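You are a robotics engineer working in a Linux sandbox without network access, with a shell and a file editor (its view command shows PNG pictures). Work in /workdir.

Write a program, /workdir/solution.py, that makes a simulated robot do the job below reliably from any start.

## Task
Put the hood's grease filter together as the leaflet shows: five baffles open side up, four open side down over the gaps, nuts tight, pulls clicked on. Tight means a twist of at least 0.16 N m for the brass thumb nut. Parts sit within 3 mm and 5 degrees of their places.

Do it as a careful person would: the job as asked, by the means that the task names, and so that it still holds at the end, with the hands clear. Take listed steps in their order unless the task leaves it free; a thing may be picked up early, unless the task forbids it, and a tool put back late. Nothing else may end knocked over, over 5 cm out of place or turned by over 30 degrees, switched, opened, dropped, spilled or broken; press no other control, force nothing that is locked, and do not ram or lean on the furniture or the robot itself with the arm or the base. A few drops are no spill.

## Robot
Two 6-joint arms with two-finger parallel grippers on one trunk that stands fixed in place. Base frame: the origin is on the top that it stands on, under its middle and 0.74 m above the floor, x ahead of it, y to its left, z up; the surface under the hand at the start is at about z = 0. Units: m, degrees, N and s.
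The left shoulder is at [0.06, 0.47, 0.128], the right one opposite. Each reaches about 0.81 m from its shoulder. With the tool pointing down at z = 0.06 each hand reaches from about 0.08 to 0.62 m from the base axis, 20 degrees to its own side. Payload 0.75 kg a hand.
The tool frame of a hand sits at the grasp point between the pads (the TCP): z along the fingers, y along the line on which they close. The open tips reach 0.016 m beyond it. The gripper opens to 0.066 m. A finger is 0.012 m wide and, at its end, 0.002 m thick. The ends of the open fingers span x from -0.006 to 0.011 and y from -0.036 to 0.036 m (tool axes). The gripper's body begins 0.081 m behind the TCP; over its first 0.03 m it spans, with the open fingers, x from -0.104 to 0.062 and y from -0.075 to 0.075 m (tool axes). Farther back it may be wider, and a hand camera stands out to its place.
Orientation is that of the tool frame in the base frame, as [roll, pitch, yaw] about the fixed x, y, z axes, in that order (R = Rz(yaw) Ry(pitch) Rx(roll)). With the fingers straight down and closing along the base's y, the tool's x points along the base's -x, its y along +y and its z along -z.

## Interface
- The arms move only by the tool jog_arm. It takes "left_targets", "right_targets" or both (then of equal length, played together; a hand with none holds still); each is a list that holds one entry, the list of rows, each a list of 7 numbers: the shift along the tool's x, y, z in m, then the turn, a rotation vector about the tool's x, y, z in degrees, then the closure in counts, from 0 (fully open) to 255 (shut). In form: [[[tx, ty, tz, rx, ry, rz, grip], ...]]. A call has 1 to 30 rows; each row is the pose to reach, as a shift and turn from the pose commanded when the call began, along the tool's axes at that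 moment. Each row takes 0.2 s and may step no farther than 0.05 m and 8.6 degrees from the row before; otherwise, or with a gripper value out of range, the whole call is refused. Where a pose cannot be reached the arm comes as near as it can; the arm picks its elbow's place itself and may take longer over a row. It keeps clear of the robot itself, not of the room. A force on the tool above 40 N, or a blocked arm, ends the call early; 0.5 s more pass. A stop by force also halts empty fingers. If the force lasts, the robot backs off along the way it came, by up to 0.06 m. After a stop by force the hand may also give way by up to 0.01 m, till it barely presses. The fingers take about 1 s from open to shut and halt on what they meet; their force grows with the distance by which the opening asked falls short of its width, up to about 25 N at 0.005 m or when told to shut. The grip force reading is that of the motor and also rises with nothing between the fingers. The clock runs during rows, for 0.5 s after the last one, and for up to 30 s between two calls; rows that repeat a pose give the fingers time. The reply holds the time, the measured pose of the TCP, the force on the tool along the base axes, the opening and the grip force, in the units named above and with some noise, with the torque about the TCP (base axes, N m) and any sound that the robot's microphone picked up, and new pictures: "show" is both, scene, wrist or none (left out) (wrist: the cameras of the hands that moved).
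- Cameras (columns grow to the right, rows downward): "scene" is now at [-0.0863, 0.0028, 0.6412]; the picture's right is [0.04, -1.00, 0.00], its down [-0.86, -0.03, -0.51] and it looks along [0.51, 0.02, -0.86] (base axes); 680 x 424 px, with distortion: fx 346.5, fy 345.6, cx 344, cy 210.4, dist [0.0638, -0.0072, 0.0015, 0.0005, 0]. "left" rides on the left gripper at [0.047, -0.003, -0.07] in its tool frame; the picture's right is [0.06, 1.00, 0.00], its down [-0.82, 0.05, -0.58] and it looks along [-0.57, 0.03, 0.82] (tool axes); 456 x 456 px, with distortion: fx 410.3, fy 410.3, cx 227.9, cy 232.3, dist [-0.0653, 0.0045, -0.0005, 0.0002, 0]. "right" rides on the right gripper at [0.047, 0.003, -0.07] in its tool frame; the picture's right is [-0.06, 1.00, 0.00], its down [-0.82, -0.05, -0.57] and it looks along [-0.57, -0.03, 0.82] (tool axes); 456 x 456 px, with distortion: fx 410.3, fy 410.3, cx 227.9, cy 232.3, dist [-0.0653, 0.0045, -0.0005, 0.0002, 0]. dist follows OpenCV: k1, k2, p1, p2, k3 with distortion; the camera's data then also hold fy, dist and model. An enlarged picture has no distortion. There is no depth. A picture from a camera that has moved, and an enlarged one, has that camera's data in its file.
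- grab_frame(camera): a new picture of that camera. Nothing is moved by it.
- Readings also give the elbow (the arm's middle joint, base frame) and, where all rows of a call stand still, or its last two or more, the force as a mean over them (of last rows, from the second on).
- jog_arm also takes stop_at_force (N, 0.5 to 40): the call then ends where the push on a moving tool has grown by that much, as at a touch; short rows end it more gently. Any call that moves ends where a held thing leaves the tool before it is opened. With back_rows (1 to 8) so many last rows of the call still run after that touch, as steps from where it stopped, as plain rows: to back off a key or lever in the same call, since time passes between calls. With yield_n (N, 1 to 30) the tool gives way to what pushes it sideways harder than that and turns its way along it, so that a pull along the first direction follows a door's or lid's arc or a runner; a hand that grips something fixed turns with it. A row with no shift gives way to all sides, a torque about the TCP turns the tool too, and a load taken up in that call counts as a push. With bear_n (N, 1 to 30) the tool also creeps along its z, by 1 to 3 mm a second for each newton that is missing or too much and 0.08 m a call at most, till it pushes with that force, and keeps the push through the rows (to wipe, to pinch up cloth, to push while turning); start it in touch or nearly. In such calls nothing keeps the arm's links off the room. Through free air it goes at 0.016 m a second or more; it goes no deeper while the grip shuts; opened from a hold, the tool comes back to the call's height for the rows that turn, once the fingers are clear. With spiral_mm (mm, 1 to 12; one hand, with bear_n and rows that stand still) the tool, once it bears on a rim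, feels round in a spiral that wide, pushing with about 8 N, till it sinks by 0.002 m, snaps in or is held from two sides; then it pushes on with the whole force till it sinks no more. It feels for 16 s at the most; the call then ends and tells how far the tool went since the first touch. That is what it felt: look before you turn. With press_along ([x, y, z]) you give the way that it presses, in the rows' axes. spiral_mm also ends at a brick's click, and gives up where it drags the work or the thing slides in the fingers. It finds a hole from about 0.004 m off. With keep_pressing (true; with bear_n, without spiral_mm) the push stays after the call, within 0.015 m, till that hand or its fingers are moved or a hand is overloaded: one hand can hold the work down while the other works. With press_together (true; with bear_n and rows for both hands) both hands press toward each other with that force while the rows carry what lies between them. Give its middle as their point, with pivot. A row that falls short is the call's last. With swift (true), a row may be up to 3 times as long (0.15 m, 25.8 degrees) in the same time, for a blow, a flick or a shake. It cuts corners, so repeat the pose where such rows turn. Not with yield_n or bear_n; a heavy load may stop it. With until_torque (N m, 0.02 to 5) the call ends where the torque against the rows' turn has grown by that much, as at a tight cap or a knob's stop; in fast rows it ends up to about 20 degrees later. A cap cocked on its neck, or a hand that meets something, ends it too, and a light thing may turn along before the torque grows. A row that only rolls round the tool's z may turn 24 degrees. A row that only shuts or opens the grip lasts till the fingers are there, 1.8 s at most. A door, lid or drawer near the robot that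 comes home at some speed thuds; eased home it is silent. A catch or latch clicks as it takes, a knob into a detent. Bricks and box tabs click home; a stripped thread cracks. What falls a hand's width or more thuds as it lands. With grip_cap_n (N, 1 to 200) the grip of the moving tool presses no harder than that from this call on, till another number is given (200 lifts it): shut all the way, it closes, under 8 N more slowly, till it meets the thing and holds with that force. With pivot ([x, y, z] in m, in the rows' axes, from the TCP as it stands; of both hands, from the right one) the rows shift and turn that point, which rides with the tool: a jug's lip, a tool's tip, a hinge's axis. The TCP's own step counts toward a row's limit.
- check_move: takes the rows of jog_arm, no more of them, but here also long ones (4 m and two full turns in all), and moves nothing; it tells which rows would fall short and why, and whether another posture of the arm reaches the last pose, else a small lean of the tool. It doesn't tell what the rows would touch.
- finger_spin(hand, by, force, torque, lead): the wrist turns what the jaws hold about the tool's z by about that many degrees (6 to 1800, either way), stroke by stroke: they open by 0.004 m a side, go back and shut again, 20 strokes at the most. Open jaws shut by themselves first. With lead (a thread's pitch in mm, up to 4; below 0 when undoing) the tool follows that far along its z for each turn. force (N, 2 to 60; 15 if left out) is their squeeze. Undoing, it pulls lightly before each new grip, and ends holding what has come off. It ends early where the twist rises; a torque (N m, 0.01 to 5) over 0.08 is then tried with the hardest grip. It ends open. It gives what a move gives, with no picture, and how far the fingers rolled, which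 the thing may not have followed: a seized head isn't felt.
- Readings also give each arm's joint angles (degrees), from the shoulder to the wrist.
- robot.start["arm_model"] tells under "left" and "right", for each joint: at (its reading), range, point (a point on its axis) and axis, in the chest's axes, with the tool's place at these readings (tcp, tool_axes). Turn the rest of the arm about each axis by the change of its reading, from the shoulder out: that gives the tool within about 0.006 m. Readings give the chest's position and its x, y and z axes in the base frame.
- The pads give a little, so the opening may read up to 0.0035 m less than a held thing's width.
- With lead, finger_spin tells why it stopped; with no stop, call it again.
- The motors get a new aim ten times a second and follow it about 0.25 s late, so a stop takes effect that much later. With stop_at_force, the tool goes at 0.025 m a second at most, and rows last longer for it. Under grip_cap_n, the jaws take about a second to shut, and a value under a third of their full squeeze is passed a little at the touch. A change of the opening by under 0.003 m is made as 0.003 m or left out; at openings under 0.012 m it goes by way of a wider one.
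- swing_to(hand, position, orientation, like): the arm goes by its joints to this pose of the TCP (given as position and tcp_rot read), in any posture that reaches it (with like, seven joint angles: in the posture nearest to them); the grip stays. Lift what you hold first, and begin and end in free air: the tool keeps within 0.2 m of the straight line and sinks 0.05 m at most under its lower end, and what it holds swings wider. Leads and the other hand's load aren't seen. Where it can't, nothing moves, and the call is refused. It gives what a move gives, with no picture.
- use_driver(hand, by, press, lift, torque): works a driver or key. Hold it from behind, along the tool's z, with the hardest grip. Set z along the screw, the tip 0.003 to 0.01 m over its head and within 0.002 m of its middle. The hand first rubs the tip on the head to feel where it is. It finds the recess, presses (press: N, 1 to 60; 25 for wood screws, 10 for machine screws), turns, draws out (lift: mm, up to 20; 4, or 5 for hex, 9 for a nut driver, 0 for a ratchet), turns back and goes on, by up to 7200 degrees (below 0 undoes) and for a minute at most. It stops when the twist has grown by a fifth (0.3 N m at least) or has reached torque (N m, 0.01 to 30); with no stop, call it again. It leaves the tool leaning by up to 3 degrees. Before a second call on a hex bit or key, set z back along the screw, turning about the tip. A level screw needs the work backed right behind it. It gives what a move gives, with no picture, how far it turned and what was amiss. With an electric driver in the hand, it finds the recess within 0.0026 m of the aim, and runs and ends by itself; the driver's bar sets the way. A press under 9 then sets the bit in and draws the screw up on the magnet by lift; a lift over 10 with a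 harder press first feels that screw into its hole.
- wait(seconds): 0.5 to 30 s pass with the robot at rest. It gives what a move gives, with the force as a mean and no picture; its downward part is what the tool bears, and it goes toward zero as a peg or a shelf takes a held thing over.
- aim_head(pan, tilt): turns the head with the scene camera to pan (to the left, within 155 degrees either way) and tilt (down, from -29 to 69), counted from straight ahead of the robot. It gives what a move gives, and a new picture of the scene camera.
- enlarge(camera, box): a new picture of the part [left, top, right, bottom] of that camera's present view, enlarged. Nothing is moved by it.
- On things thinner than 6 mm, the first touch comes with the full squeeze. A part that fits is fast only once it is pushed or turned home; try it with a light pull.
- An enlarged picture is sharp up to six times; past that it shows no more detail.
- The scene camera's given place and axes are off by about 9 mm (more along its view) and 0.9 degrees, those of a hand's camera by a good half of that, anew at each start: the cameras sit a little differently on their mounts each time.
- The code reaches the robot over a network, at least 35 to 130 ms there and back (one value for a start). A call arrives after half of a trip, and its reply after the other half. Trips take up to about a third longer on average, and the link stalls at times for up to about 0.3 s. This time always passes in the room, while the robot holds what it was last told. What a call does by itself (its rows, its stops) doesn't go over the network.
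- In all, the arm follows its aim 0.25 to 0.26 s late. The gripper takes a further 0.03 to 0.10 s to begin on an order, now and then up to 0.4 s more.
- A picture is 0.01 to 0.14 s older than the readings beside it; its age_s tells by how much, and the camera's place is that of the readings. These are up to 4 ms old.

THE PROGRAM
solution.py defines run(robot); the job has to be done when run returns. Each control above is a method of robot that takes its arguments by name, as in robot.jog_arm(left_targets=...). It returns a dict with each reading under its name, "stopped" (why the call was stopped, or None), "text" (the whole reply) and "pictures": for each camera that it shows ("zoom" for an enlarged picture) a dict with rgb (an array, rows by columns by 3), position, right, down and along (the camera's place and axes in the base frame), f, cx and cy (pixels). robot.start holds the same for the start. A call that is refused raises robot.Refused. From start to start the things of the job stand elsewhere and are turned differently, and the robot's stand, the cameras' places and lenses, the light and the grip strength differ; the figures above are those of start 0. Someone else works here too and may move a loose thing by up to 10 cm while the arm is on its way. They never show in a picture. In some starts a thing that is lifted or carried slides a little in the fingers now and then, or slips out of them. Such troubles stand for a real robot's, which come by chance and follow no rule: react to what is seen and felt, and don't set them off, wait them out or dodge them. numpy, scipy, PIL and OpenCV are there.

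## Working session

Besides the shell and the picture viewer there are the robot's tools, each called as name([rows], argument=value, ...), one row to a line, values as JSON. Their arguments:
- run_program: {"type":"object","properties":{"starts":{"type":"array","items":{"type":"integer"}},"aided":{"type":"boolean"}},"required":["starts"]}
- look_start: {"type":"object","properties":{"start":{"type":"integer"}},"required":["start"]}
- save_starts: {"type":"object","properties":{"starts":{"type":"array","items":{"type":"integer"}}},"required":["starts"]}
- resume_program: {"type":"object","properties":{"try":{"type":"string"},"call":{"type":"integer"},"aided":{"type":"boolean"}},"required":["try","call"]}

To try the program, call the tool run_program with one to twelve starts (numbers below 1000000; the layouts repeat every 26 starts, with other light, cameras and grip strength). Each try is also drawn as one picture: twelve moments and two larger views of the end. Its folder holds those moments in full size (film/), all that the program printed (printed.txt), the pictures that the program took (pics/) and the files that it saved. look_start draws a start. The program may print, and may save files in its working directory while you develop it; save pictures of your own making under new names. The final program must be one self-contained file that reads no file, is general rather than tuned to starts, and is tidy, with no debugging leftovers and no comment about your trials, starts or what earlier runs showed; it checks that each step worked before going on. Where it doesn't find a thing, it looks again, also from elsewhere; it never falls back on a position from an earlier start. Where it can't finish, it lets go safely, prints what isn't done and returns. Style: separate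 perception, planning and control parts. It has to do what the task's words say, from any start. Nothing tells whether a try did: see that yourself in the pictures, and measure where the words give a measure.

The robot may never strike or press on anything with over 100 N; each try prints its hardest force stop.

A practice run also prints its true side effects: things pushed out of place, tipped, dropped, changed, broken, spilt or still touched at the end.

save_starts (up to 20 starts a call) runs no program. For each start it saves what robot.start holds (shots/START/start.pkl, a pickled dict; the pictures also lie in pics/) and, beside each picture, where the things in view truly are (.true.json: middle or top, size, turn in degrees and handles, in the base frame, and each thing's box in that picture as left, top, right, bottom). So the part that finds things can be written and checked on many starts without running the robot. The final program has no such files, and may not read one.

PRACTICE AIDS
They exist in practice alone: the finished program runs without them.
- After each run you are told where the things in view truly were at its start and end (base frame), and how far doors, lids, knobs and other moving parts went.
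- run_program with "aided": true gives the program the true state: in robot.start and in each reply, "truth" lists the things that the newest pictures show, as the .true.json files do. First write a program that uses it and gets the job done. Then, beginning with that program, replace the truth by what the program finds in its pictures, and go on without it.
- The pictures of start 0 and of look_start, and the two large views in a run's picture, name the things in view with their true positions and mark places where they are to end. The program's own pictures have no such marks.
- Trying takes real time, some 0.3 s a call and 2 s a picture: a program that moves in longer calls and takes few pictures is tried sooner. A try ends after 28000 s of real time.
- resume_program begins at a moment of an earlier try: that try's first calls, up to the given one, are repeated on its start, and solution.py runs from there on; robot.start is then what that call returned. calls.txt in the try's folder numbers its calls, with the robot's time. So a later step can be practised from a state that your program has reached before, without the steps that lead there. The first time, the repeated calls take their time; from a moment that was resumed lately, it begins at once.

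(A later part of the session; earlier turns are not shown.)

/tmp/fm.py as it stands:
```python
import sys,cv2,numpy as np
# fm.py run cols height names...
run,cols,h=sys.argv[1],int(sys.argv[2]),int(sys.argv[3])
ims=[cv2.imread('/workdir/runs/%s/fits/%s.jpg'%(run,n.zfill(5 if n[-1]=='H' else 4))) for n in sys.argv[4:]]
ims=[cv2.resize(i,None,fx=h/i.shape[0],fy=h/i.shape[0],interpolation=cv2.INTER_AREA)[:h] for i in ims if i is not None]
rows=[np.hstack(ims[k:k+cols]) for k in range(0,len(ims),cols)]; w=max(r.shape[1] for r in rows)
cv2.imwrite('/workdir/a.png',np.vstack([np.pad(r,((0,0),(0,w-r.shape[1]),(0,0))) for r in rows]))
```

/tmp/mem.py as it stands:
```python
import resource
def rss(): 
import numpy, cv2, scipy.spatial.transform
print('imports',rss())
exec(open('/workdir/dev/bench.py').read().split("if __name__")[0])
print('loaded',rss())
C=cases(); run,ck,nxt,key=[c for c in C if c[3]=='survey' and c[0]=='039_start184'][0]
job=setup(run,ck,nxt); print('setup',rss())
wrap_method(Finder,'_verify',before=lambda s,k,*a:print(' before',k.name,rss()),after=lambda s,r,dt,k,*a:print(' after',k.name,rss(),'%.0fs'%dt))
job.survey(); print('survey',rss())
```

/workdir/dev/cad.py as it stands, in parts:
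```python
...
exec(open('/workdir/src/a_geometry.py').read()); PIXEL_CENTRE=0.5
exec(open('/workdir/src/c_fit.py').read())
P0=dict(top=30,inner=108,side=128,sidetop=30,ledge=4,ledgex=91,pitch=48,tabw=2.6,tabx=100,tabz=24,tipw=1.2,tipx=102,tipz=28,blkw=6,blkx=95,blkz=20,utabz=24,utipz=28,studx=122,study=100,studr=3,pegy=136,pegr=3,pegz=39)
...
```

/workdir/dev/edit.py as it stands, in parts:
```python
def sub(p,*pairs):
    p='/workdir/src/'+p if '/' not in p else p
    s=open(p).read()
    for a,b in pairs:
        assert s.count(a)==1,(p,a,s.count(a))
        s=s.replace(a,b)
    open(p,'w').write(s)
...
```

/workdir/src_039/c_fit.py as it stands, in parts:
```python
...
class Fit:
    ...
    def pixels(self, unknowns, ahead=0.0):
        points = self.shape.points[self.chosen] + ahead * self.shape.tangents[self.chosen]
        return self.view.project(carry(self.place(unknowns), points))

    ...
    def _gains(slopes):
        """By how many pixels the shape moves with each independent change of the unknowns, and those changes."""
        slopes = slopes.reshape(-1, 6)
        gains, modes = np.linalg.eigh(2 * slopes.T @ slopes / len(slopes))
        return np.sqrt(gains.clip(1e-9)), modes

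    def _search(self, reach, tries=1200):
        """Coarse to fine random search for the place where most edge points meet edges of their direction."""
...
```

```bash
cd /workdir; for s in 184 190 202 196 193 207; do echo == $s; grep -n "SETBACK\|CRASH\|HOOKERR\|STOPPED\|REFUSED\|tightened\|END" runs/039_start$s/log.txt | cut -c1-190; done
```

```text
== 184
1085:[474 745s] STOPPED jog_arm stopped in row 14 (left hand): the held thing left the tool; the commanded pose is now the measured one
1087:[474 745s] SETBACK the left arm stopped: stopped in row 14 (left hand): the held thing left the tool; the commanded pose is now the measured one
1203:[550 884s] STOPPED jog_arm stopped in row 28 (right hand): the torque grew by the amount asked; the commanded pose is now the measured one
1215:[560 897s]   tightened 0.28 friction 0.04
1345:[638 1046s] STOPPED jog_arm stopped in row 30 (right hand): the torque grew by the amount asked; the commanded pose is now the measured one
1358:[649 1060s]   tightened 0.31 friction 0.04
1495:[729 1215s] STOPPED jog_arm stopped in row 30 (left hand): the torque grew by the amount asked; the commanded pose is now the measured one
1510:[740 1230s]   tightened 0.33 friction 0.04
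1672:[836 1405s] STOPPED jog_arm stopped in row 29 (left hand): the torque grew by the amount asked; the commanded pose is now the measured one
1683:[845 1416s]   tightened 0.28 friction 0.02
1906:[970 1624s] END real 3630 []
== 190
721:[331 595s] SETBACK the clamp bar isn't where it was
967:[464 822s] STOPPED jog_arm stopped in row 28 (right hand): the torque grew by the amount asked; the commanded pose is now the measured one
978:[473 835s]   tightened 0.32 friction 0.01
1116:[555 991s] STOPPED jog_arm stopped in row 27 (right hand): the torque grew by the amount asked; the commanded pose is now the measured one
1131:[568 1008s]   tightened 0.27 friction 0.05
1289:[666 1200s] STOPPED jog_arm stopped in row 29 (left hand): the torque grew by the amount asked; the commanded pose is now the measured one
1300:[675 1212s]   tightened 0.28 friction 0.02
1430:[752 1367s] STOPPED jog_arm stopped in row 29 (left hand): the torque grew by the amount asked; the commanded pose is now the measured one
1441:[761 1380s]   tightened 0.32 friction 0.03
1630:[858 1532s] END real 3512 []
== 202
439:[215 450s] SETBACK the baffle isn't where it was
450:[223 469s] SETBACK the baffle isn't where it was
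514:[258 529s] SETBACK the baffle doesn't show to the other hand
531:[271 559s] SETBACK the left hand missed the baffle
1187:[580 1059s] STOPPED jog_arm stopped in row 30 (right hand): the torque grew by the amount asked; the commanded pose is now the measured one
1200:[590 1073s]   tightened 0.29 friction 0.04
1328:[667 1225s] STOPPED jog_arm stopped in row 28 (right hand): the torque grew by the amount asked; the commanded pose is now the measured one
1340:[677 1239s]   tightened 0.27 friction 0.02
1494:[770 1416s] STOPPED jog_arm stopped in row 28 (left hand): the torque grew by the amount asked; the commanded pose is now the measured one
1506:[780 1430s]   tightened 0.30 friction 0.04
1634:[860 1595s] STOPPED jog_arm stopped in row 30 (left hand): the torque grew by the amount asked; the commanded pose is now the measured one
1645:[869 1608s]   tightened 0.29 friction 0.00
1873:[989 1812s] END real 3881 []
== 196
720:[334 568s] SETBACK no baffle is to be seen that can be taken and brought to its seat
1031:[489 819s] STOPPED jog_arm stopped in row 30 (right hand): the torque grew by the amount asked; the commanded pose is now the measured one
1044:[500 834s]   tightened 0.29 friction 0.03
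1168:[575 982s] STOPPED jog_arm stopped in row 30 (right hand): the torque grew by the amount asked; the commanded pose is now the measured one
1182:[586 996s]   tightened 0.28 friction 0.03
1336:[681 1169s] STOPPED jog_arm stopped in row 28 (left hand): the torque grew by the amount asked; the commanded pose is now the measured one
1349:[692 1183s]   tightened 0.31 friction 0.02
1515:[799 1389s] STOPPED jog_arm stopped in row 30 (left hand): the torque grew by the amount asked; the commanded pose is now the measured one
1527:[809 1402s]   tightened 0.31 friction 0.03
1710:[903 1541s] END real 3548 []
== 193
1195:[535 977s] STOPPED jog_arm stopped in row 30 (right hand): the torque grew by the amount asked; the commanded pose is now the measured one
1206:[544 989s]   tightened 0.31 friction 0.03
1344:[624 1135s] STOPPED jog_arm stopped in row 29 (right hand): the torque grew by the amount asked; the commanded pose is now the measured one
1358:[635 1150s]   tightened 0.31 friction 0.04
1473:[708 1301s] STOPPED jog_arm stopped in row 28 (left hand): the torque grew by the amount asked; the commanded pose is now the measured one
1489:[721 1321s]   tightened 0.29 friction 0.03
1660:[827 1523s] STOPPED jog_arm stopped in row 4 (left hand): the torque grew by the amount asked; the commanded pose is now the measured one
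1671:[836 1534s]   tightened 0.33 friction 0.02
1864:[935 1700s] END real 3834 []
== 207
1130:[523 917s] STOPPED jog_arm stopped in row 28 (right hand): the torque grew by the amount asked; the commanded pose is now the measured one
1142:[533 931s]   tightened 0.31 friction 0.01
1276:[612 1085s] STOPPED jog_arm stopped in row 27 (right hand): the torque grew by the amount asked; the commanded pose is now the measured one
1296:[628 1106s] STOPPED jog_arm stopped in row 1 (right hand): the held thing left the tool; the commanded pose is now the measured one
1299:[628 1106s]   tightened 0.24 friction 0.03
1437:[710 1262s] STOPPED jog_arm stopped in row 29 (left hand): the torque grew by the amount asked; the commanded pose is now the measured one
1451:[721 1278s]   tightened 0.32 friction 0.01
1580:[800 1440s] STOPPED jog_arm stopped in row 29 (left hand): the torque grew by the amount asked; the commanded pose is now the measured one
1592:[810 1453s]   tightened 0.34 friction 0.04
1799:[916 1618s] END real 3603 []
```

```bash
cd /workdir/dev; cat > /tmp/x.py <<'EOF'
from edit import *
sub('c_fit.py',('''        slopes = slopes.reshape(-1, 6)

        def scores(steps, blur):
            grid = (pixels.ravel() + (steps - self.unknowns) @ slopes.T).astype(np.float32).reshape(len(steps), -1, 2)
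''','''        pixels, slopes = np.float32(pixels), np.float32(slopes.reshape(-1, 6))

        def scores(steps, blur):
            grid = (np.float32(steps - self.unknowns) @ slopes.T).reshape(len(steps), -1, 2)
            grid += pixels
'''))
EOF
PYTHONPATH=. python3 /tmp/x.py; export OMP_NUM_THREADS=1 OPENBLAS_NUM_THREADS=1; python3 /tmp/mem.py | tail -3; cd ..; cat /tmp/show.sh; sh /tmp/show.sh 039_start202 205 280 170 | grep -v cands
```

```text
 before pull rss 447 anon 388 peak 447
 after pull rss 448 anon 388 peak 448 3s
survey rss 448 anon 388 peak 448
awk -F'[][ ]' -v a=$2 -v b=$3 '$2>=a && $2<=b' /workdir/runs/$1/log.txt | grep -v " dq \| frame [01]\.\|CK real" | cut -c1-${4:-200} | sed 's/  */ /g; s/frame err \[[^]]*\] foot.top err \[[^]]*\] //'
[205 430s] slid l 41 [ 0.9 0.7 1.1 -0. -0.1 -0.1] [ 1. -1. 2.]
[206 430s] ok w baffle 0.83/p0.75 ext 88 u 0.2 [ 0. 0. 0. -0. 0. 0.] of 0.83/39 0.82/34 0.82/39 (#0)
[206 430s] TRUTH baffle err [ 0.1 0.4 -0.1] true rel [ 2. 48. 28.] yaw -92.0 -92.0 tilt 0
[206 430s] misfit 1.0 1.1 [ 0.8 0.4 0.9 -0. -0.1 -0.1]
[206 430s] misfit 1.0 1.1 [ 0.8 0.4 0.9 -0. -0.1 -0.1]
[206 430s] misfit 1.0 1.1 [ 0.8 0.4 0.9 -0. -0.1 -0.1]
[207 434s] slid l 24 [ 0.9 0.4 1.6 -0. -0.2 -0.1] [ 1. -0. 3.]
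[208 434s] ok w baffle 0.77/p0.60 ext 88 u 0.1 [ 0. 0. 0. -0. 0. 0.] of 0.77/34 0.84/25 0.77/35 (#0)
[208 434s] TRUTH baffle err [-0.2 0.3 -1. ] true rel [ 2. 48. 12.] yaw -92.0 -92.0 tilt 0
[208 434s] misfit 0.7 1.8 [ 0.4 0.4 1.5 -0.1 -0.1 -0.1]
[208 434s] misfit 0.7 1.8 [ 0.4 0.4 1.5 -0.1 -0.1 -0.1]
[208 434s] misfit 0.7 1.8 [ 0.4 0.4 1.5 -0.1 -0.1 -0.1]
[209 436s] open l 40 -> 40.1 [ 1. -1. 2.] [ 1.1 0.2 1.1 -0.1 -0.3 -0.1]
[210 438s] slid l 106 [0.2 0.4 0.6 0.1 0. 0.2] [ 1. -1. -3.]
[212 438s] ok w baffle 0.75/p0.73 ext 87 u 1.3 [ 0.5 0.3 0.3 -0. -0.2 -0. ] of 0.75/31 (#0)
[212 438s] ok H baffle 0.89/p0.00 ext 60 u 0.6 [-0. -0.1 -0.1 0. -0. 0. ] of 0.89/30 (#0)
[212 438s] ok w baffle 0.75/p0.72 ext 84 u 0.4 [-0.4 0.3 0.3 -0.8 -0.9 -0.1] of 0.75/31 (#0)
[212 438s] ok H baffle 0.90/p0.00 ext 59 u 0.7 [-0.1 -0.1 -0.3 0.3 -0.1 0. ] of 0.90/30 (#0)
[212 438s] ok H baffle 0.93/p0.00 ext 56 u 0.3 [-0. 0. 0.3 1. -0.2 0. ] of 0.93/31 (#0)
[212 438s] ok w baffle 0.75/p0.77 ext 88 u 1.3 [ 0. 0.3 -0.7 -1. -0.8 -0.1] of 0.75/31 (#0)
[212 438s] misfit 0.5 0.6 [ 0.4 0.2 0.2 -0. -0.2 0. ]
[212 438s] TRUTH baffle err [-0.2 0.2 0.2] true rel [ 2. 48. 11.] yaw -92.0 -92.0 tilt 0
[212 438s] PICK lower baffle play 8 [ 0. -96.] right (97 -150 7.0 yaw -95.5 tilt 0.0) grip [ 19. 3.6 15.6 -14. -0. 0. ] 1.1s
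[215 450s] try baffle (97 -150 7.0 yaw -95.5 tilt 0.0)
[215 450s] NO w baffle 0.58/p0.73 ext 82 u 0.6 [-3.1 -1.3 0.1 -0.1 0. -0.3] of 0.58/16 0.57/16 0.61/10 0.61/10 (#0)
[215 450s] SETBACK the baffle isn't where it was
[216 453s] slid r 157 [ 0.1 -0.7 -1.6 -0.3 0.1 0.3] [-0. 1. -4.]
[221 460s] try baffle (91 -148 7.0 yaw 84.0 tilt 0.0)
[221 460s] ok H baffle 0.90/p0.88 ext 115 u 0.7 [-1.6 -5.5 -0. -0. 0. 0.5] of 0.90/59 0.70/28 0.69/27 (#0)
[221 460s] PICK lower baffle play 8 [ 0. -96.] right (97 -150 7.0 yaw -95.5 tilt 0.0) grip [ 19. 3.6 15.6 -14. -0. -0. ] 1.1s
[223 469s] try baffle (97 -150 7.0 yaw -95.5 tilt 0.0)
[223 469s] NO w baffle 0.59/p0.81 ext 82 u 0.6 [-3.9 -0.8 0. -0.1 0. -0.3] of 0.59/17 0.54/6 0.54/7 (#0)
[223 469s] SETBACK the baffle isn't where it was
[224 471s] slid r 157 [-0.8 0. -1.5 -0.3 0.1 -0. ] [-0. -0. -4.]
[228 476s] try baffle (331 169 29.0 yaw -2.0 tilt 3.1)
[228 476s] NO H baffle 0.39/p0.53 ext 59 u 1.5 [-0.9 -7.9 -1. 0.3 2.7 -0.4] of 0.32/-14 0.39/-1 0.39/-1 0.44/-5 0.42/-4 0.37/-8 0.41/-5 0.29/-8 0.34/-11 (#1)
[229 476s] try baffle (93 -147 7.0 yaw 86.0 tilt 0.0)
[229 476s] NO H baffle 0.86/p0.88 ext 113 u 0.9 [-2.4 -3.7 0. -0. 0. -1.4] of 0.86/54 0.64/22 0.68/25 (#0)
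[230 476s] try baffle (-12 -653 7.0 yaw 0.0 tilt 0.0)
[230 476s] NO H baffle 0.79/p0.00 ext 76 u 2.7 [ 0.4 -4.9 7.9 16.3 0.1 -0. ] of 0.40/2 0.48/10 0.54/-7 0.54/-7 0.66/7 0.79/26 0.48/8 0.54/16 0.83/12 0.80/1 0.67/9 0
[230 476s] try baffle (-27 -703 7.0 yaw 0.1 tilt 0.0)
[230 476s] NO H baffle 0.80/p0.27 ext 76 u 2.4 [ 0.1 -2.2 0.9 -16.3 -0.1 0.1] of 0.44/3 0.41/0 0.54/7 0.54/7 0.77/17 0.81/20 0.66/21 0.57/12 0.80/27 0.80/28 0.
[230 476s] try baffle (-26 -702 7.0 yaw 0.1 tilt 0.0)
[230 476s] NO H baffle 0.80/p0.25 ext 75 u 2.4 [ -0.1 -1.5 1.3 -16.3 0. 0. ] of 0.36/-8 0.37/-7 0.54/4 0.53/3 0.77/13 0.81/16 0.56/12 0.57/13 0.79/27 0.80/28 
[231 476s] try baffle (333 137 32.0 yaw -2.0 tilt 1.8)
[231 476s] NO H baffle 0.38/p0.18 ext 41 u 1.4 [-1.4 -6.2 5. 5.8 -0.6 -0.9] of 0.33/-4 0.28/-8 0.36/-9 0.39/-4 0.34/-8 0.31/-8 0.38/-3 0.38/-2 (#7)
[232 476s] try baffle (294 4 26.0 yaw -2.0 tilt 7.7)
[232 476s] NO H baffle 0.32/p0.09 ext 102 u 2.2 [29.1 2.1 2.8 2.2 0.6 0.9] of 0.32/-10 0.24/-14 0.23/-22 0.25/-16 0.20/-16 0.19/-16 (#0)
[233 476s] try baffle (326 104 24.0 yaw -2.0 tilt 6.7)
[233 476s] NO H baffle 0.37/p0.15 ext 108 u 2.2 [ 0.1 -4.4 -2.7 -9.9 -0.4 2.2] of 0.34/-9 0.24/-12 0.36/-9 0.37/-4 0.29/-13 0.27/-10 0.31/-12 (#3)
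[234 476s] try baffle (337 4 23.0 yaw 0.0 tilt 6.2)
[234 476s] NO H baffle 0.39/p0.25 ext 55 u 1.1 [ 1.3 -1. 1.8 0.9 -1.6 1.6] of 0.34/-4 0.36/-2 0.39/-0 0.32/-13 0.29/-11 0.27/-8 0.27/-8 (#2)
[235 476s] try baffle (66 -145 7.0 yaw 84.0 tilt 0.0)
[235 476s] NO H baffle 0.89/p0.93 ext 113 u 3.9 [ -0.9 -31.1 -0. -0. -0. 0.6] of 0.89/47 0.58/8 0.58/8 (#0)
[236 476s] try baffle (201 24 35.0 yaw 88.0 tilt 0.0)
[236 476s] NO H baffle 0.16/p0.16 ext 63 u 2.3 [-1. 1. -2.1 -6.7 -6.1 -2.2] of 0.13/-25 0.14/-19 0.13/-29 0.07/-32 0.12/-25 0.16/-17 (#5)
[237 476s] try baffle (293 139 31.0 yaw -2.0 tilt 3.7)
[237 476s] NO H baffle 0.29/p0.14 ext 74 u 2.3 [26.2 -2.2 -1.5 -0.9 -1.9 -2.2] of 0.27/-13 0.29/-11 0.33/-13 0.26/-20 0.28/-12 0.31/-11 (#1)
[238 476s] try baffle (204 122 35.0 yaw 88.0 tilt 0.0)
[238 476s] NO H baffle 0.12/p0.06 ext 86 u 2.5 [-16.7 12.1 -11.8 3.9 0.8 -0.5] of 0.10/-29 0.09/-29 0.12/-27 0.11/-29 0.10/-27 0.08/-31 (#2)
[239 476s] try baffle (442 58 35.0 yaw 88.0 tilt 0.0)
[239 476s] NO H baffle 0.20/p0.30 ext 34 u 0.7 [ 7.7 0.5 -1.3 1.3 1. -0.3] of 0.26/-30 0.25/-26 0.20/-6 0.41/-20 0.45/-16 0.23/-28 0.44/-28 0.51/-21 (#2)
[240 476s] try baffle (441 5 35.0 yaw 88.0 tilt 0.0)
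[240 476s] NO H baffle 0.38/p0.00 ext 24 u 0.5 [ 2.6 -0.4 2.9 0.4 -0.3 0.5] of 0.30/-27 0.16/-18 0.29/-3 0.41/-21 0.40/-22 0.14/-22 0.38/-0 0.23/-10 (#6)
[241 476s] try baffle (66 -145 7.0 yaw 84.0 tilt 0.0)
[241 476s] ok H baffle 0.89/p0.92 ext 115 u 3.9 [ -0.9 -31.1 0. -0. -0. 0.6] of 0.89/48 0.57/6 0.57/6 (#0)
[241 476s] PICK lower baffle play 8 [ 0. -96.] right (96 -149 7.0 yaw -95.4 tilt 0.0) grip [ 34. 3.6 15.6 -14. -0. 0. ] 1.1s
[243 503s] try baffle (96 -149 7.0 yaw -95.4 tilt 0.0)
[243 503s] ok w baffle 0.65/p0.90 ext 79 u 0.6 [-3.1 -1. 0.2 -0.1 0. -0.3] of 0.65/21 0.56/7 0.56/8 (#0)
[244 506s] slid r 52 [ 0. 0.7 0.3 -0.2 0. -0.1] [0. 1. 2.]
[245 506s] ok w baffle 0.79/p0.91 ext 86 u 0.8 [ 0.1 -0.2 0.4 -0.1 0.1 0. ] of 0.79/34 0.76/33 (#0)
[246 508s] slid r 23 [ 0. -0.5 -0. 0.1 0.1 0.2] [1. 1. 3.]
[247 509s] open r 0 -> 32.9 [ 1. -0. 4.] [-0.2 -0.7 -0.6 -0. 0.1 0.1]
[248 511s] slid r 103 [ 0.7 -1.2 -1.6 -0.2 0.4 0.3] [ 0. -0. -4.]
[249 511s] ok w baffle 0.51/p0.40 ext 37 u 2.4 [ 4.3 0.2 4.8 -0.2 -5.4 -1. ] of 0.51/1 0.56/3 0.29/-18 (#0)
[249 511s] ok w baffle 0.52/p0.41 ext 37 u 0.8 [ 1.3 0. 0. -0.2 -0.5 -0. ] of 0.52/5 0.45/2 0.55/6 (#0)
[250 511s] ok H baffle 0.51/p0.84 ext 67 u 2.1 [-2.4 -0.1 -1.1 -0.7 6.6 0.3] of 0.34/-7 0.51/6 (#1)
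[250 511s] TRUTH baffle err [-2.8 -0.8 -3.4] true rel [-237. -207. 89.] yaw 174.0 -92.0 tilt 0
[250 511s] MOVE pass right (338 -54 165.4 yaw -18.3 tilt 94.5) held [ 30.7 -0.2 -19.4 -179. -1.1 -1.3] then [19. 0. 13. 0. -0. 0.] 0.5s
[252 518s] ok w baffle 0.53/p0.25 ext 38 u 2.3 [-0.1 0.2 0.2 0.1 0.8 0.8] of 0.53/2 0.60/-4 0.50/3 (#0)
[253 518s] ok H baffle 0.50/p0.56 ext 66 u 1.8 [-1.3 -0.1 -0.2 0. 0.1 0.1] of 0.50/6 0.54/5 0.62/12 (#0)
[253 518s] TRUTH baffle err [ 0.1 4.4 -0. ] true rel [ 35. -107. 184.] yaw 131.0 -92.0 tilt 75
[256 526s] ok w baffle 0.54/p0.29 ext 86 u 3.0 [ 0.9 0.3 2.3 6.6 -1.1 0.3] of 0.34/-5 0.54/8 0.55/4 (#1)
[257 529s] slid l 189 [ 0.2 0.6 -2.7 0.1 0.4 -0.3] [ 3. -2. -3.]
[258 529s] NO w baffle 0.37/p0.11 ext 93 u 1.4 [-0. -0. 0.1 1.1 -0. -0. ] of 0.37/-2 0.39/-6 0.38/-2 (#0)
[258 529s] SETBACK the baffle doesn't show to the other hand
[259 532s] slid l 189 [ 0.1 0.5 -1.7 0.1 0.5 -0.1] [ 6. -4. -2.]
[260 533s] slid r 162 [ 0.7 -2.7 -3.2 -0.3 0.2 -0.2] [-0. -1. -2.]
[260 533s] MOVE pass right (359 6 193.5 yaw 174.9 tilt 83.7) held [ -33.3 -1.3 -20.5 -0.7 -176.8 11.2] then [-13.3 0. 13.5 0. -10. 0. ] 0.5s
[264 545s] ok w baffle 0.55/p0.15 ext 37 u 0.9 [ 0. -0.2 -0.6 -0.1 0.5 0.1] of 0.55/6 0.82/3 0.53/5 (#0)
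[265 545s] NO H baffle 0.28/p0.28 ext 47 u 1.6 [ 0.1 0.4 4. -0.1 4.2 0.3] of 0.27/-11 0.28/-7 (#1)
[265 545s] TRUTH baffle err [ 0.4 7.2 -0.1] true rel [ 1. -36. 213.] yaw 139.0 -92.0 tilt 108
[267 551s] ok w baffle 0.53/p0.23 ext 88 u 2.8 [-0.1 -1.6 4.2 -5.8 -1.1 -0.8] of 0.36/-4 0.36/-9 0.53/7 0.54/3 (#2)
[268 554s] slid l 221 [ 0.1 0.2 -0.2 0. 0. -0.1] [-2. 3. 1.]
[269 554s] ok w baffle 0.59/p0.40 ext 92 u 2.9 [-0.3 0.9 -4.2 -5.7 -0.9 -0.1] of 0.38/-1 0.38/-5 0.59/13 0.60/9 (#2)
[270 557s] slid l 220 [ 1.1 0.7 0.2 -0. -0.1 0.4] [-4. 3. 0.]
[271 559s] open l 0 -> 0.0 [-2. 1. 1.] [-0.9 -1.7 -3.3 0.5 0.2 0.1]
[271 559s] SETBACK the left hand missed the baffle
[272 560s] open l 40 -> 40.0 [-1. 1. -1.] [ 2.1 -0.5 -1.4 0.2 0. 0.4]
[273 562s] slid l 216 [-0.3 0.4 -0.6 0.2 0.4 0.3] [ 4. -4. -2.]
[274 564s] slid r 193 [ 2.8 -1.8 -1.1 0.2 -0.3 -0.2] [ 2. 3. -3.]
[277 573s] ok w baffle 0.61/p0.63 ext 56 u 4.1 [ 0.2 3.1 -2.6 1.1 -10.3 -2.6] of 0.15/-14 0.61/2 0.63/-3 (#1)
[278 573s] NO H baffle 0.33/p0.46 ext 99 u 2.0 [-0.8 0.8 -4.8 -0.1 4.9 -0.3] of 0.27/-11 0.33/-8 (#1)
[278 573s] TRUTH baffle err [ 0.2 -0.5 -8.5] true rel [ 3. -350. 101.] yaw -92.0 -92.0 tilt 26
[279 577s] slid r 52 [ 0.1 -0.6 0.6 -0.1 -0. 0.1] [ 0. -0. 2.]
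[280 577s] ok w baffle 0.61/p0.55 ext 57 u 1.1 [ 0.7 0.1 -0.4 0.1 -0.4 -0.1] of 0.61/12 0.67/10 0.71/11 (#0)
```

```bash
cd /workdir; python3 /tmp/fm.py 039_start202 4 400 215 245 249 250H 252 253H 256 258
```

```text
(no output)
```

View /workdir/a.png

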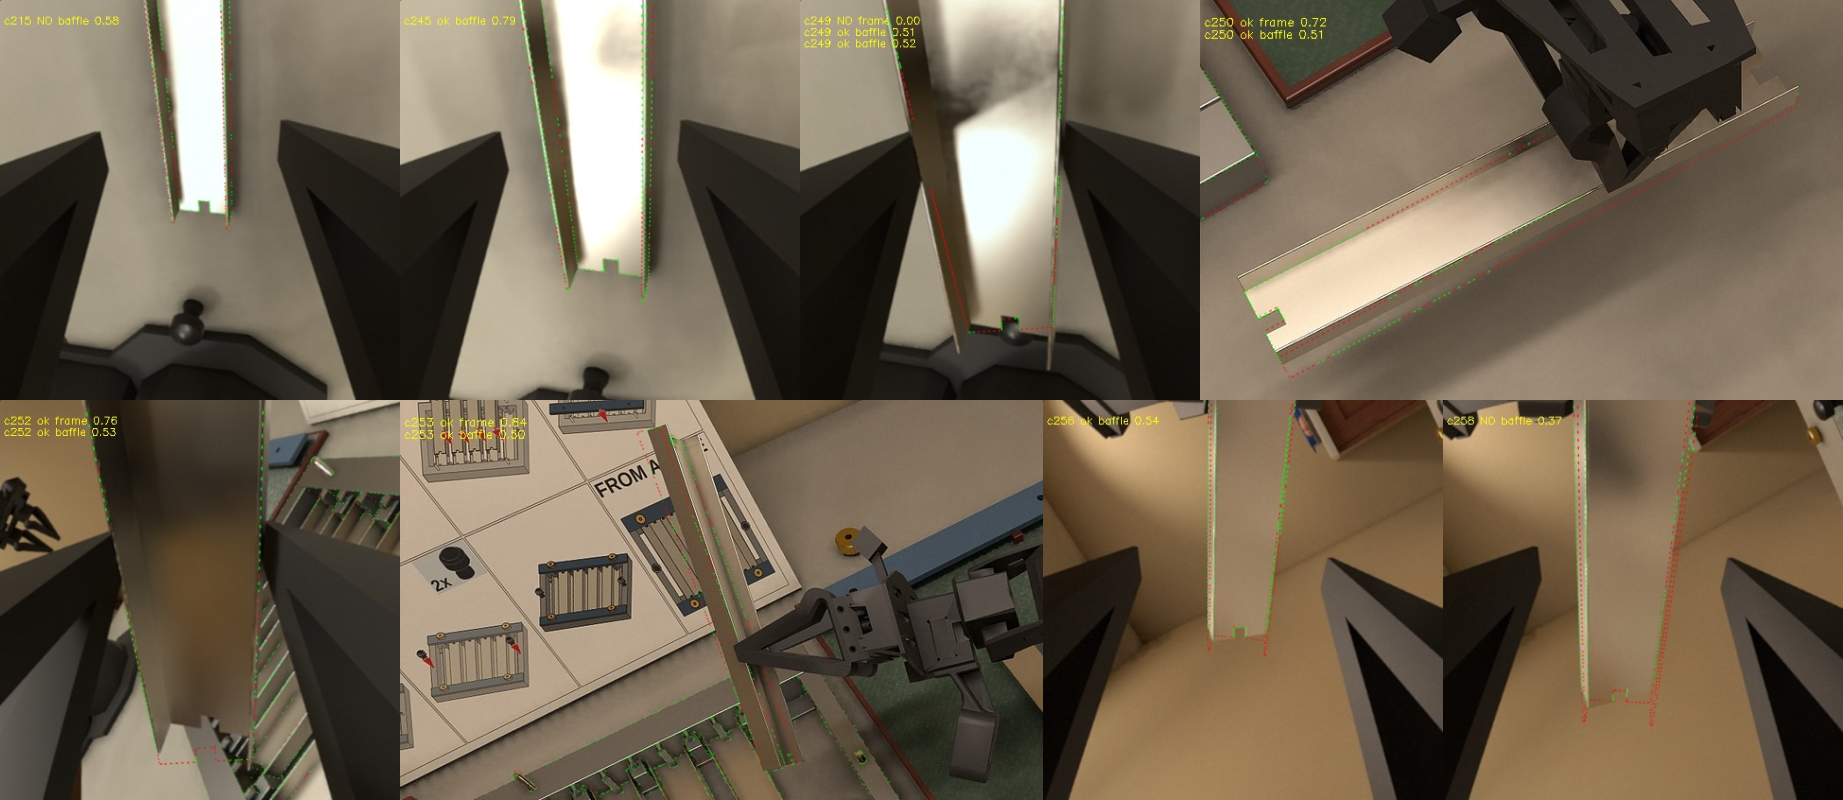

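```bash
cd /workdir; sed -n 1,330p src/i_skills.py
```

```text
# ======================================================================================
# Control: the steps of the work
# ======================================================================================

class Skills:
    """The handling steps. Each looks before it acts, checks its result and raises a Setback if that is wrong."""

    SLIDE_IN_HAND, PIVOT_IN_HAND = spread((5, 0.3, 4), (0.5, 5, 0.5)), spread((1.3, 0.3, 1.1), (0.5, 9, 0.5))
    FRAME_NUDGE = spread((5, 5, 0), (0, 0, 1.2))
    PARK = np.radians([58, -5, 100, 0, 85, 0])

    def __init__(self, link, bench, eyes, finder, planner):
        self.link, self.bench, self.eyes, self.finder, self.planner = link, bench, eyes, finder, planner
        self.arms = {side: Arm(link, hand) for side, hand in bench.hands.items()}
        self.frame = bench.frame

    # --- getting about

    def travel(self, side, joints):
        arm = self.arms[side]
        if not arm.tracked:
            arm.regain_track()
        arm.follow(self.planner.path(side, arm.goal, joints))

    def _parking(self, side):
        return self.PARK * [self.arms[side].hand.linkage.outward, 1, 1, 1, 1, 1]

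    def parked(self, side):
        return np.abs(self.arms[side].goal - self._parking(side)).max() < 3 * DEG

    def park(self, *sides):
        for side in sides:
            if not self.parked(side):
                self.travel(side, self._parking(side))

    def go_to(self, side, tool):
        """Brings a hand to a pose in free air, with the other arm out of the way."""
        hand = self.arms[side].hand
        self.park(OTHER[side])
        self.travel(side, hand.joints_for(hand.leaned(tool)).clip(hand.linkage.lowest, hand.linkage.highest))

    def rise(self, side, back=0.0):
        """Draws the tool back along its own axis by `back`, and then up until it is above everything."""
        arm = self.arms[side]
        drawn = arm.intended() @ shift(z=-back)
        arm.slide(drawn, shift(z=max(0.0, 0.105 - drawn[2, 3])) @ drawn)
        if gap(arm.hand.pose(), arm.intended())[2] > 25 * MM:
            arm.slide(arm.hand.pose())
            raise Setback(f"the {side} hand is held down")

    def get_clear(self, side):
        """Gets a hand into free air from wherever a setback has left it."""
        arm, thing = self.arms[side], self.bench.held(side)
        if thing and not self.grips(side, thing.kind):
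            self.finder.lose(thing)
            thing, arm.load = None, 0.0
        if not thing and arm.closure == 255:
            arm.open_to(max(arm.hand.opening + NARROW_PLAY, 0.04))
        if not self.parked(side):
            self.rise(side, 0.0 if thing else 0.05)

    # --- looking

    def see_frame(self, view):
        """Follows the frame, which the work may push about a little."""
        self.frame.loosen(spread((0.2, 0.2, 0), (0, 0, 0.05)))
        return self.eyes.see(view, self.frame, 0.45, self.FRAME_NUDGE)

    def check_frame(self, *views):
        """Follows the frame in pictures that have to show it; if none does, the head has another look."""
        if not any([self.see_frame(view) for view in views]) and not self.see_frame(self.overview(self.frame)):
            self.frame.found = False
            raise Setback("the frame isn't where it was")

    def overview(self, *things):
        """A picture of the head's camera that holds these things."""
        return self.eyes.from_head(np.vstack([carry(thing.pose(), thing.shape.corners) for thing in things]), 0.015)

    def grips(self, side, kind):
        """Whether the shut fingers stand as far apart as they do on a part of this kind."""
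        return -4 * MM < self.arms[side].hand.opening - kind.width < 3 * MM

    def watch(self, side, thing, *others, bearing=False, fresh=False):
        """Looks at the frame and at a held part, which may have moved in the fingers. Returns whether that shows.

        The head looks too if things are named for it, or if the hand's camera leaves a doubt about a long part.
        A round part that is `bearing` on its seat only pivots. In a `fresh` grip, a baffle's way up is checked.
        """
        if not self.grips(side, thing.kind):
            raise Setback(f"the {thing.kind.name} has left the {side} hand")
        view, before = self.eyes.from_hand(side), thing.local()
        self.see_frame(view)
        if fresh and thing.kind is BAFFLES:
            self.eyes.tell_way_up(view, thing)
        jumps = [self.PIVOT_IN_HAND, self.SLIDE_IN_HAND][:2 - bearing] if thing.kind.is_round else [self.SLIDE_IN_HAND]
        seen = self.eyes.see(view, thing, 0.5, *jumps)
        sure = seen and thing.pinned and norm(gap(before, thing.local())[:3]) < 2.5 * MM
        if others or (thing.kind.is_long and not sure):
            view = self.overview(thing, *others)
            (self.check_frame if self.frame in others else self.see_frame)(view)
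            seen |= self.eyes.see(view, thing, 0.5, *jumps)
            seen = seen or self.eyes.see(view, thing, 0.55, 2.5 * self.SLIDE_IN_HAND)
        return seen

    # --- picking up

    def _close_on(self, side, thing, grip):
        """Goes in to a grip from close before it, shuts the fingers and takes the part as held."""
        arm, hand = self.arms[side], self.arms[side].hand
        with contextlib.suppress(Shortfall):
            for _ in range(2):
                arm.learn_sag()
                arm.slide(thing.pose() @ grip, pace=0.25)
                if offset(inv(hand.pose()) @ thing.pose() @ grip)[2] < 3 * MM:
                    break
        x, y, z, _, pitch, _ = offset(inv(hand.pose()) @ thing.pose() @ grip)
        if z > 4 * MM or math.hypot(x, y) > 7 * MM:
            raise Setback(f"the {side} fingers have met something above the {thing.kind.name}")
        arm.open_to(0.0)
        if not self.grips(side, thing.kind):
            raise Setback(f"the {side} hand missed the {thing.kind.name}")
        square = grip @ about(PINCH, turn(X, math.atan(grip[1, 2] / grip[1, 1])))
        thing.put(hand, nudge([x, 0, z, 0, pitch, 0]) @ inv(square), spread((1, 0.4, 1), (0.7, 1, 0.5)))
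        thing.pinned, arm.load = False, thing.kind.mass

    def pick(self, side, thing, tool, place, play):
        """Picks a part up, after a look from above and a close one; if it lies differently, the hand stays empty."""
        arm, spin, grip = self.arms[side], inv(thing.pose()) @ place, inv(place) @ tool

        def as_planned(seen):
            if not seen:
                self.finder.refute(thing)
                raise Setback(f"the {thing.kind.name} isn't where it was")
            change = gap(place, thing.pose())
            if norm(change[:3]) < (8 + 2 * thing.setbacks) * MM and norm(change[3:]) < (10 + 5 * thing.setbacks) * DEG:
                return True
            thing.setbacks += 0.5
            self.rise(side)
            return False

        arm.ask_opening(thing.kind.width + play)
        self.go_to(side, tool @ shift(z=-0.09))
        thing.set_loose(thing.pose() @ spin, spread(0, 0))
        least = max(0.5, (0.58 if thing.kind.is_round else 0.68) - 0.07 * thing.setbacks)
        if not as_planned(self.finder.confirm(self.eyes.from_hand(side), thing, least)):
            return
        arm.slide(thing.pose() @ grip @ shift(z=-0.03))
        view = self.eyes.from_hand(side)
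        if not as_planned(self.eyes.see(view, thing, 0.5, spread((4, 4, 1), (1, 1, 2)))):
            return
        neighbours = [other for other in self.finder.around(thing, 0.07) if other is not thing]
        if not all(self.finder.still_there(view, other) for other in neighbours):
            raise Setback(f"a part beside the {thing.kind.name} isn't where it was")
        try:
            self._close_on(side, thing, grip)
        except Setback:
            self.finder.refute(thing)
            raise
        self.rise(side)
        self.watch(side, thing, fresh=True)

    def pass_on(self, side, thing, giving, spin, grip):
        """Hands a part to the other hand."""
        taker = self.arms[OTHER[side]]
        self.go_to(side, giving)
        self.watch(side, thing, thing)
        thing.put(thing.parent, thing.local() @ spin, spread(1.5, 1))
        taker.ask_opening(thing.kind.width + WIDE_PLAY + 4 * MM)
        self.travel(taker.side, taker.hand.joints_for(thing.pose() @ grip @ shift(z=-0.075)))
        taker.learn_sag()
        for back in (0.075, 0.028):
            if back < 0.075:
                taker.slide(thing.pose() @ grip @ shift(z=-back))
            if not self.eyes.see(self.eyes.from_hand(taker.side), thing, 0.5, spread(4, 2)):
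                raise Setback(f"the {thing.kind.name} doesn't show to the other hand")
        self._close_on(taker.side, thing, grip)
        giver = self.arms[side]
        giver.open_to(thing.kind.width + WIDE_PLAY + 4 * MM)
        giver.load = 0.0
        giver.slide(giver.intended() @ shift(z=-0.075))
        self.park(side)
        self.watch(taker.side, thing, fresh=True)

    # --- putting down

    def _let_go(self, side, thing):
        arm, place = self.arms[side], thing.pose()
        arm.open_to(thing.kind.width + NARROW_PLAY)
        arm.load = 0.0
        thing.set_loose(place, spread((2, 2, 1.5), 1))
        self.rise(side, 0.04)

    def set_down(self, side, thing, place):
        """Lays a held part on a free spot."""
        arm = self.arms[side]
        self.go_to(side, shift(z=0.075) @ place @ inv(thing.local()))
        self.watch(side, thing)
        arm.slide(shift(z=0.012) @ place @ inv(thing.local()))
        self.watch(side, thing, thing)
        arm.learn_sag()
        arm.slide(shift(z=-MM) @ place @ inv(thing.local()), pace=0.15)
        self._let_go(side, thing)
        thing.set_loose(place, spread((3, 3, 0.5), 1))

    @staticmethod
    def _downhill(thing):
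        """The level direction towards the lower end of a part whose other end has been held up; else nothing."""
        ends = carry(thing.pose(), thing.kind.ends)
        slope = ends[ends[:, 2].argmin()] - ends[ends[:, 2].argmax()]
        return unit(slope * [1, 1, 0]) if slope[2] < -3 * MM else np.zeros(3)

    def _new_aim(self, side, thing, attempt):
        """By how much to shift the aim for a part that was held up.

        A baffle goes towards the end that got in. A round part is tried to both sides along the camera's line of sight.
        """
        if thing.kind.is_round:
            sight = (self.arms[side].hand.camera.pose() - thing.pose())[:3, 3]
            return (1.4, -2.8, 1.4, 0)[attempt] * MM * unit(sight * [1, 1, 0])
        return (1.6, 1.2, 0.9, 0)[attempt] * MM * self._downhill(thing) * (thing.kind is BAFFLES)

    def _wiggle(self, side, thing, tool):
        """Circles with a part that is held up. A long one slides aside as it is pressed, which is made up for."""
        arm = self.arms[side]
        drift = gap(tool, arm.hand.pose())[:3].clip(-2.5 * MM, 2.5 * MM) * [1, 1, 0] * thing.kind.is_long
        radii = np.array([2.5, 4 if thing.kind.is_round else 2.5]) * MM
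        steps = [radius * rot(Z * k * math.pi / 3)[:, 0] for radius in radii for k in range(7)]
        arm.slide(*(pose(step - drift) @ tool for step in [*steps, 0]), pace=0.05)

    def _swing(self, side, bar):
        """Swings a bar about the end that is on its stud, bearing down, so that the other end finds its own."""
        arm, ends = self.arms[side], carry(bar.pose(), bar.kind.ends)
        swings = [about(ends[ends[:, 2].argmin()], turn(Z, angle * DEG)) for angle in (0.7, -0.7, 1.4, -1.4, 0)]
        arm.slide(*(shift(z=-0.5 * k * MM) @ swing @ arm.intended() for k, swing in enumerate(swings)), pace=0.05)

    def lay_in(self, side, thing, seat, place):
        """Lowers a held part into its seat. It stays in the hand if it has slid so far that the plan is void."""
        arm, spin, aside = self.arms[side], inv(self.frame.pose() @ seat.above(0)) @ place, np.zeros(3)

        def goal(height):
            return pose(aside) @ self.frame.pose() @ seat.above(height) @ spin

        def tool(height):
            return goal(height) @ inv(thing.local())

        def sinks_to(height, margin):
            def held_up():
                return thing.misfit(goal(height))[1] > margin

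            arm.slide(tool(height), pace=0.1)
            self.watch(side, thing, bearing=True)
            if held_up() and not self._downhill(thing).any():
                self._wiggle(side, thing, tool(height))
                self.watch(side, thing, bearing=True)
            if held_up() and self._downhill(thing).any() and thing.kind is BARS:
                self._swing(side, thing)
                self.watch(side, thing, bearing=True)
            return not held_up()

        hover, dip = seat.entry + 5 * MM, (6 if thing.kind.is_round else 8) * MM
        margins = (6.5 * MM, 8 * MM) if thing.kind is BARS else (3.5 * MM, min(seat.caught, 4 * MM) + 0.5 * MM)
        self.go_to(side, tool(max(hover + 0.03, 0.09 - goal(0)[2, 3])))
        for attempt in range(4):
            seen = self.watch(side, thing)
            if arm.hand.leeway(np.array([tool(0), tool(hover)])).min() < -0.5 * DEG:
                self.rise(side)
                return
            for look in range(4):
                arm.slide(tool(hover), pace=0.3)
                seen |= self.watch(side, thing, *[self.frame] * (look == 0))
                arm.learn_sag()
                if thing.misfit(goal(hover))[0] < (0.8 + 0.2 * look) * MM:
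                    break
            if not seen and thing.setbacks < 4:
                raise Setback(f"it doesn't show how the {seat.name} lies in the fingers")
            if sinks_to(seat.entry - dip, margins[0]) and sinks_to(-1.5 * MM, margins[1]):
                break
            aside += self._new_aim(side, thing, attempt)
            arm.slide(shift(z=hover + 2 * MM) @ arm.intended())
        else:
            raise Setback(f"the {seat.name} doesn't go into its seat")
        self._let_go(side, thing)
        if not self.sits(side, thing, seat, seat.above(0) @ spin):
            raise Setback(f"the {seat.name} doesn't lie in its seat")
        seat.take(thing)

    def inspect(self, side, thing, local):
        """Looks with the hand's and the head's camera at a part that should have this pose in the frame.

        Returns how far it is off sideways and upward, or None if it doesn't show.
        """
        views = [self.eyes.from_hand(side), self.overview(self.frame)]
        self.check_frame(*views)
        thing.put(self.frame, local, spread((0.6, 0.6, 0.5), 0.3))
        jump = spread((3, 3, 5), 8) if thing.kind.is_round else spread((2.5, 2.5, 8), (4, 3, 1))
        return thing.misfit(self.frame.pose() @ local) if self.eyes.see_in_all(views, thing, 0.42, jump) else None

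    def sits(self, side, thing, seat, local):
        """Whether a part is seen to have this pose in the frame. If not, it counts as loose."""
        misfit = self.inspect(side, thing, local)
        if misfit and seat.admits(*misfit):
            thing.put(self.frame, local, spread(0.5, 0.3))
            return True
        thing.set_loose(thing.pose(), spread(2, 2))
        if not misfit:
            self.finder.lose(thing)
        return False

    def draw_frame(self, side, grip, way):
        """Draws the frame by its near rail."""
        arm, opening = self.arms[side], FRAMES.width + WIDE_PLAY + 4 * MM
        arm.ask_opening(opening)
        self.go_to(side, self.frame.pose() @ grip @ shift(z=-0.08))
        self.check_frame(self.eyes.from_hand(side))
        arm.slide(self.frame.pose() @ grip)
        arm.open_to(0.0)
        start = arm.hand.pose()
        for _ in range(2):
            share_done = gap(start, arm.hand.pose())[:3] @ way / (way @ way)
            arm.slide(pose(way * np.clip(1 - share_done, 0, 1)) @ arm.intended(), pace=0.2)
        drawn = pose(gap(start, arm.hand.pose())[:3] * [1, 1, 0]) @ self.frame.pose()
        self.frame.set_loose(drawn, spread((4, 4, 0.05), (0.05, 0.05, 2.5)))
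        arm.slide(arm.hand.pose())
        arm.open_to(opening)
        self.rise(side, 0.04)
        self.check_frame(self.overview(self.frame), self.eyes.from_hand(side))


class Fastening:
    """Fastens the parts that have been laid on their seats: screws the nuts down and clicks the pulls on."""
```

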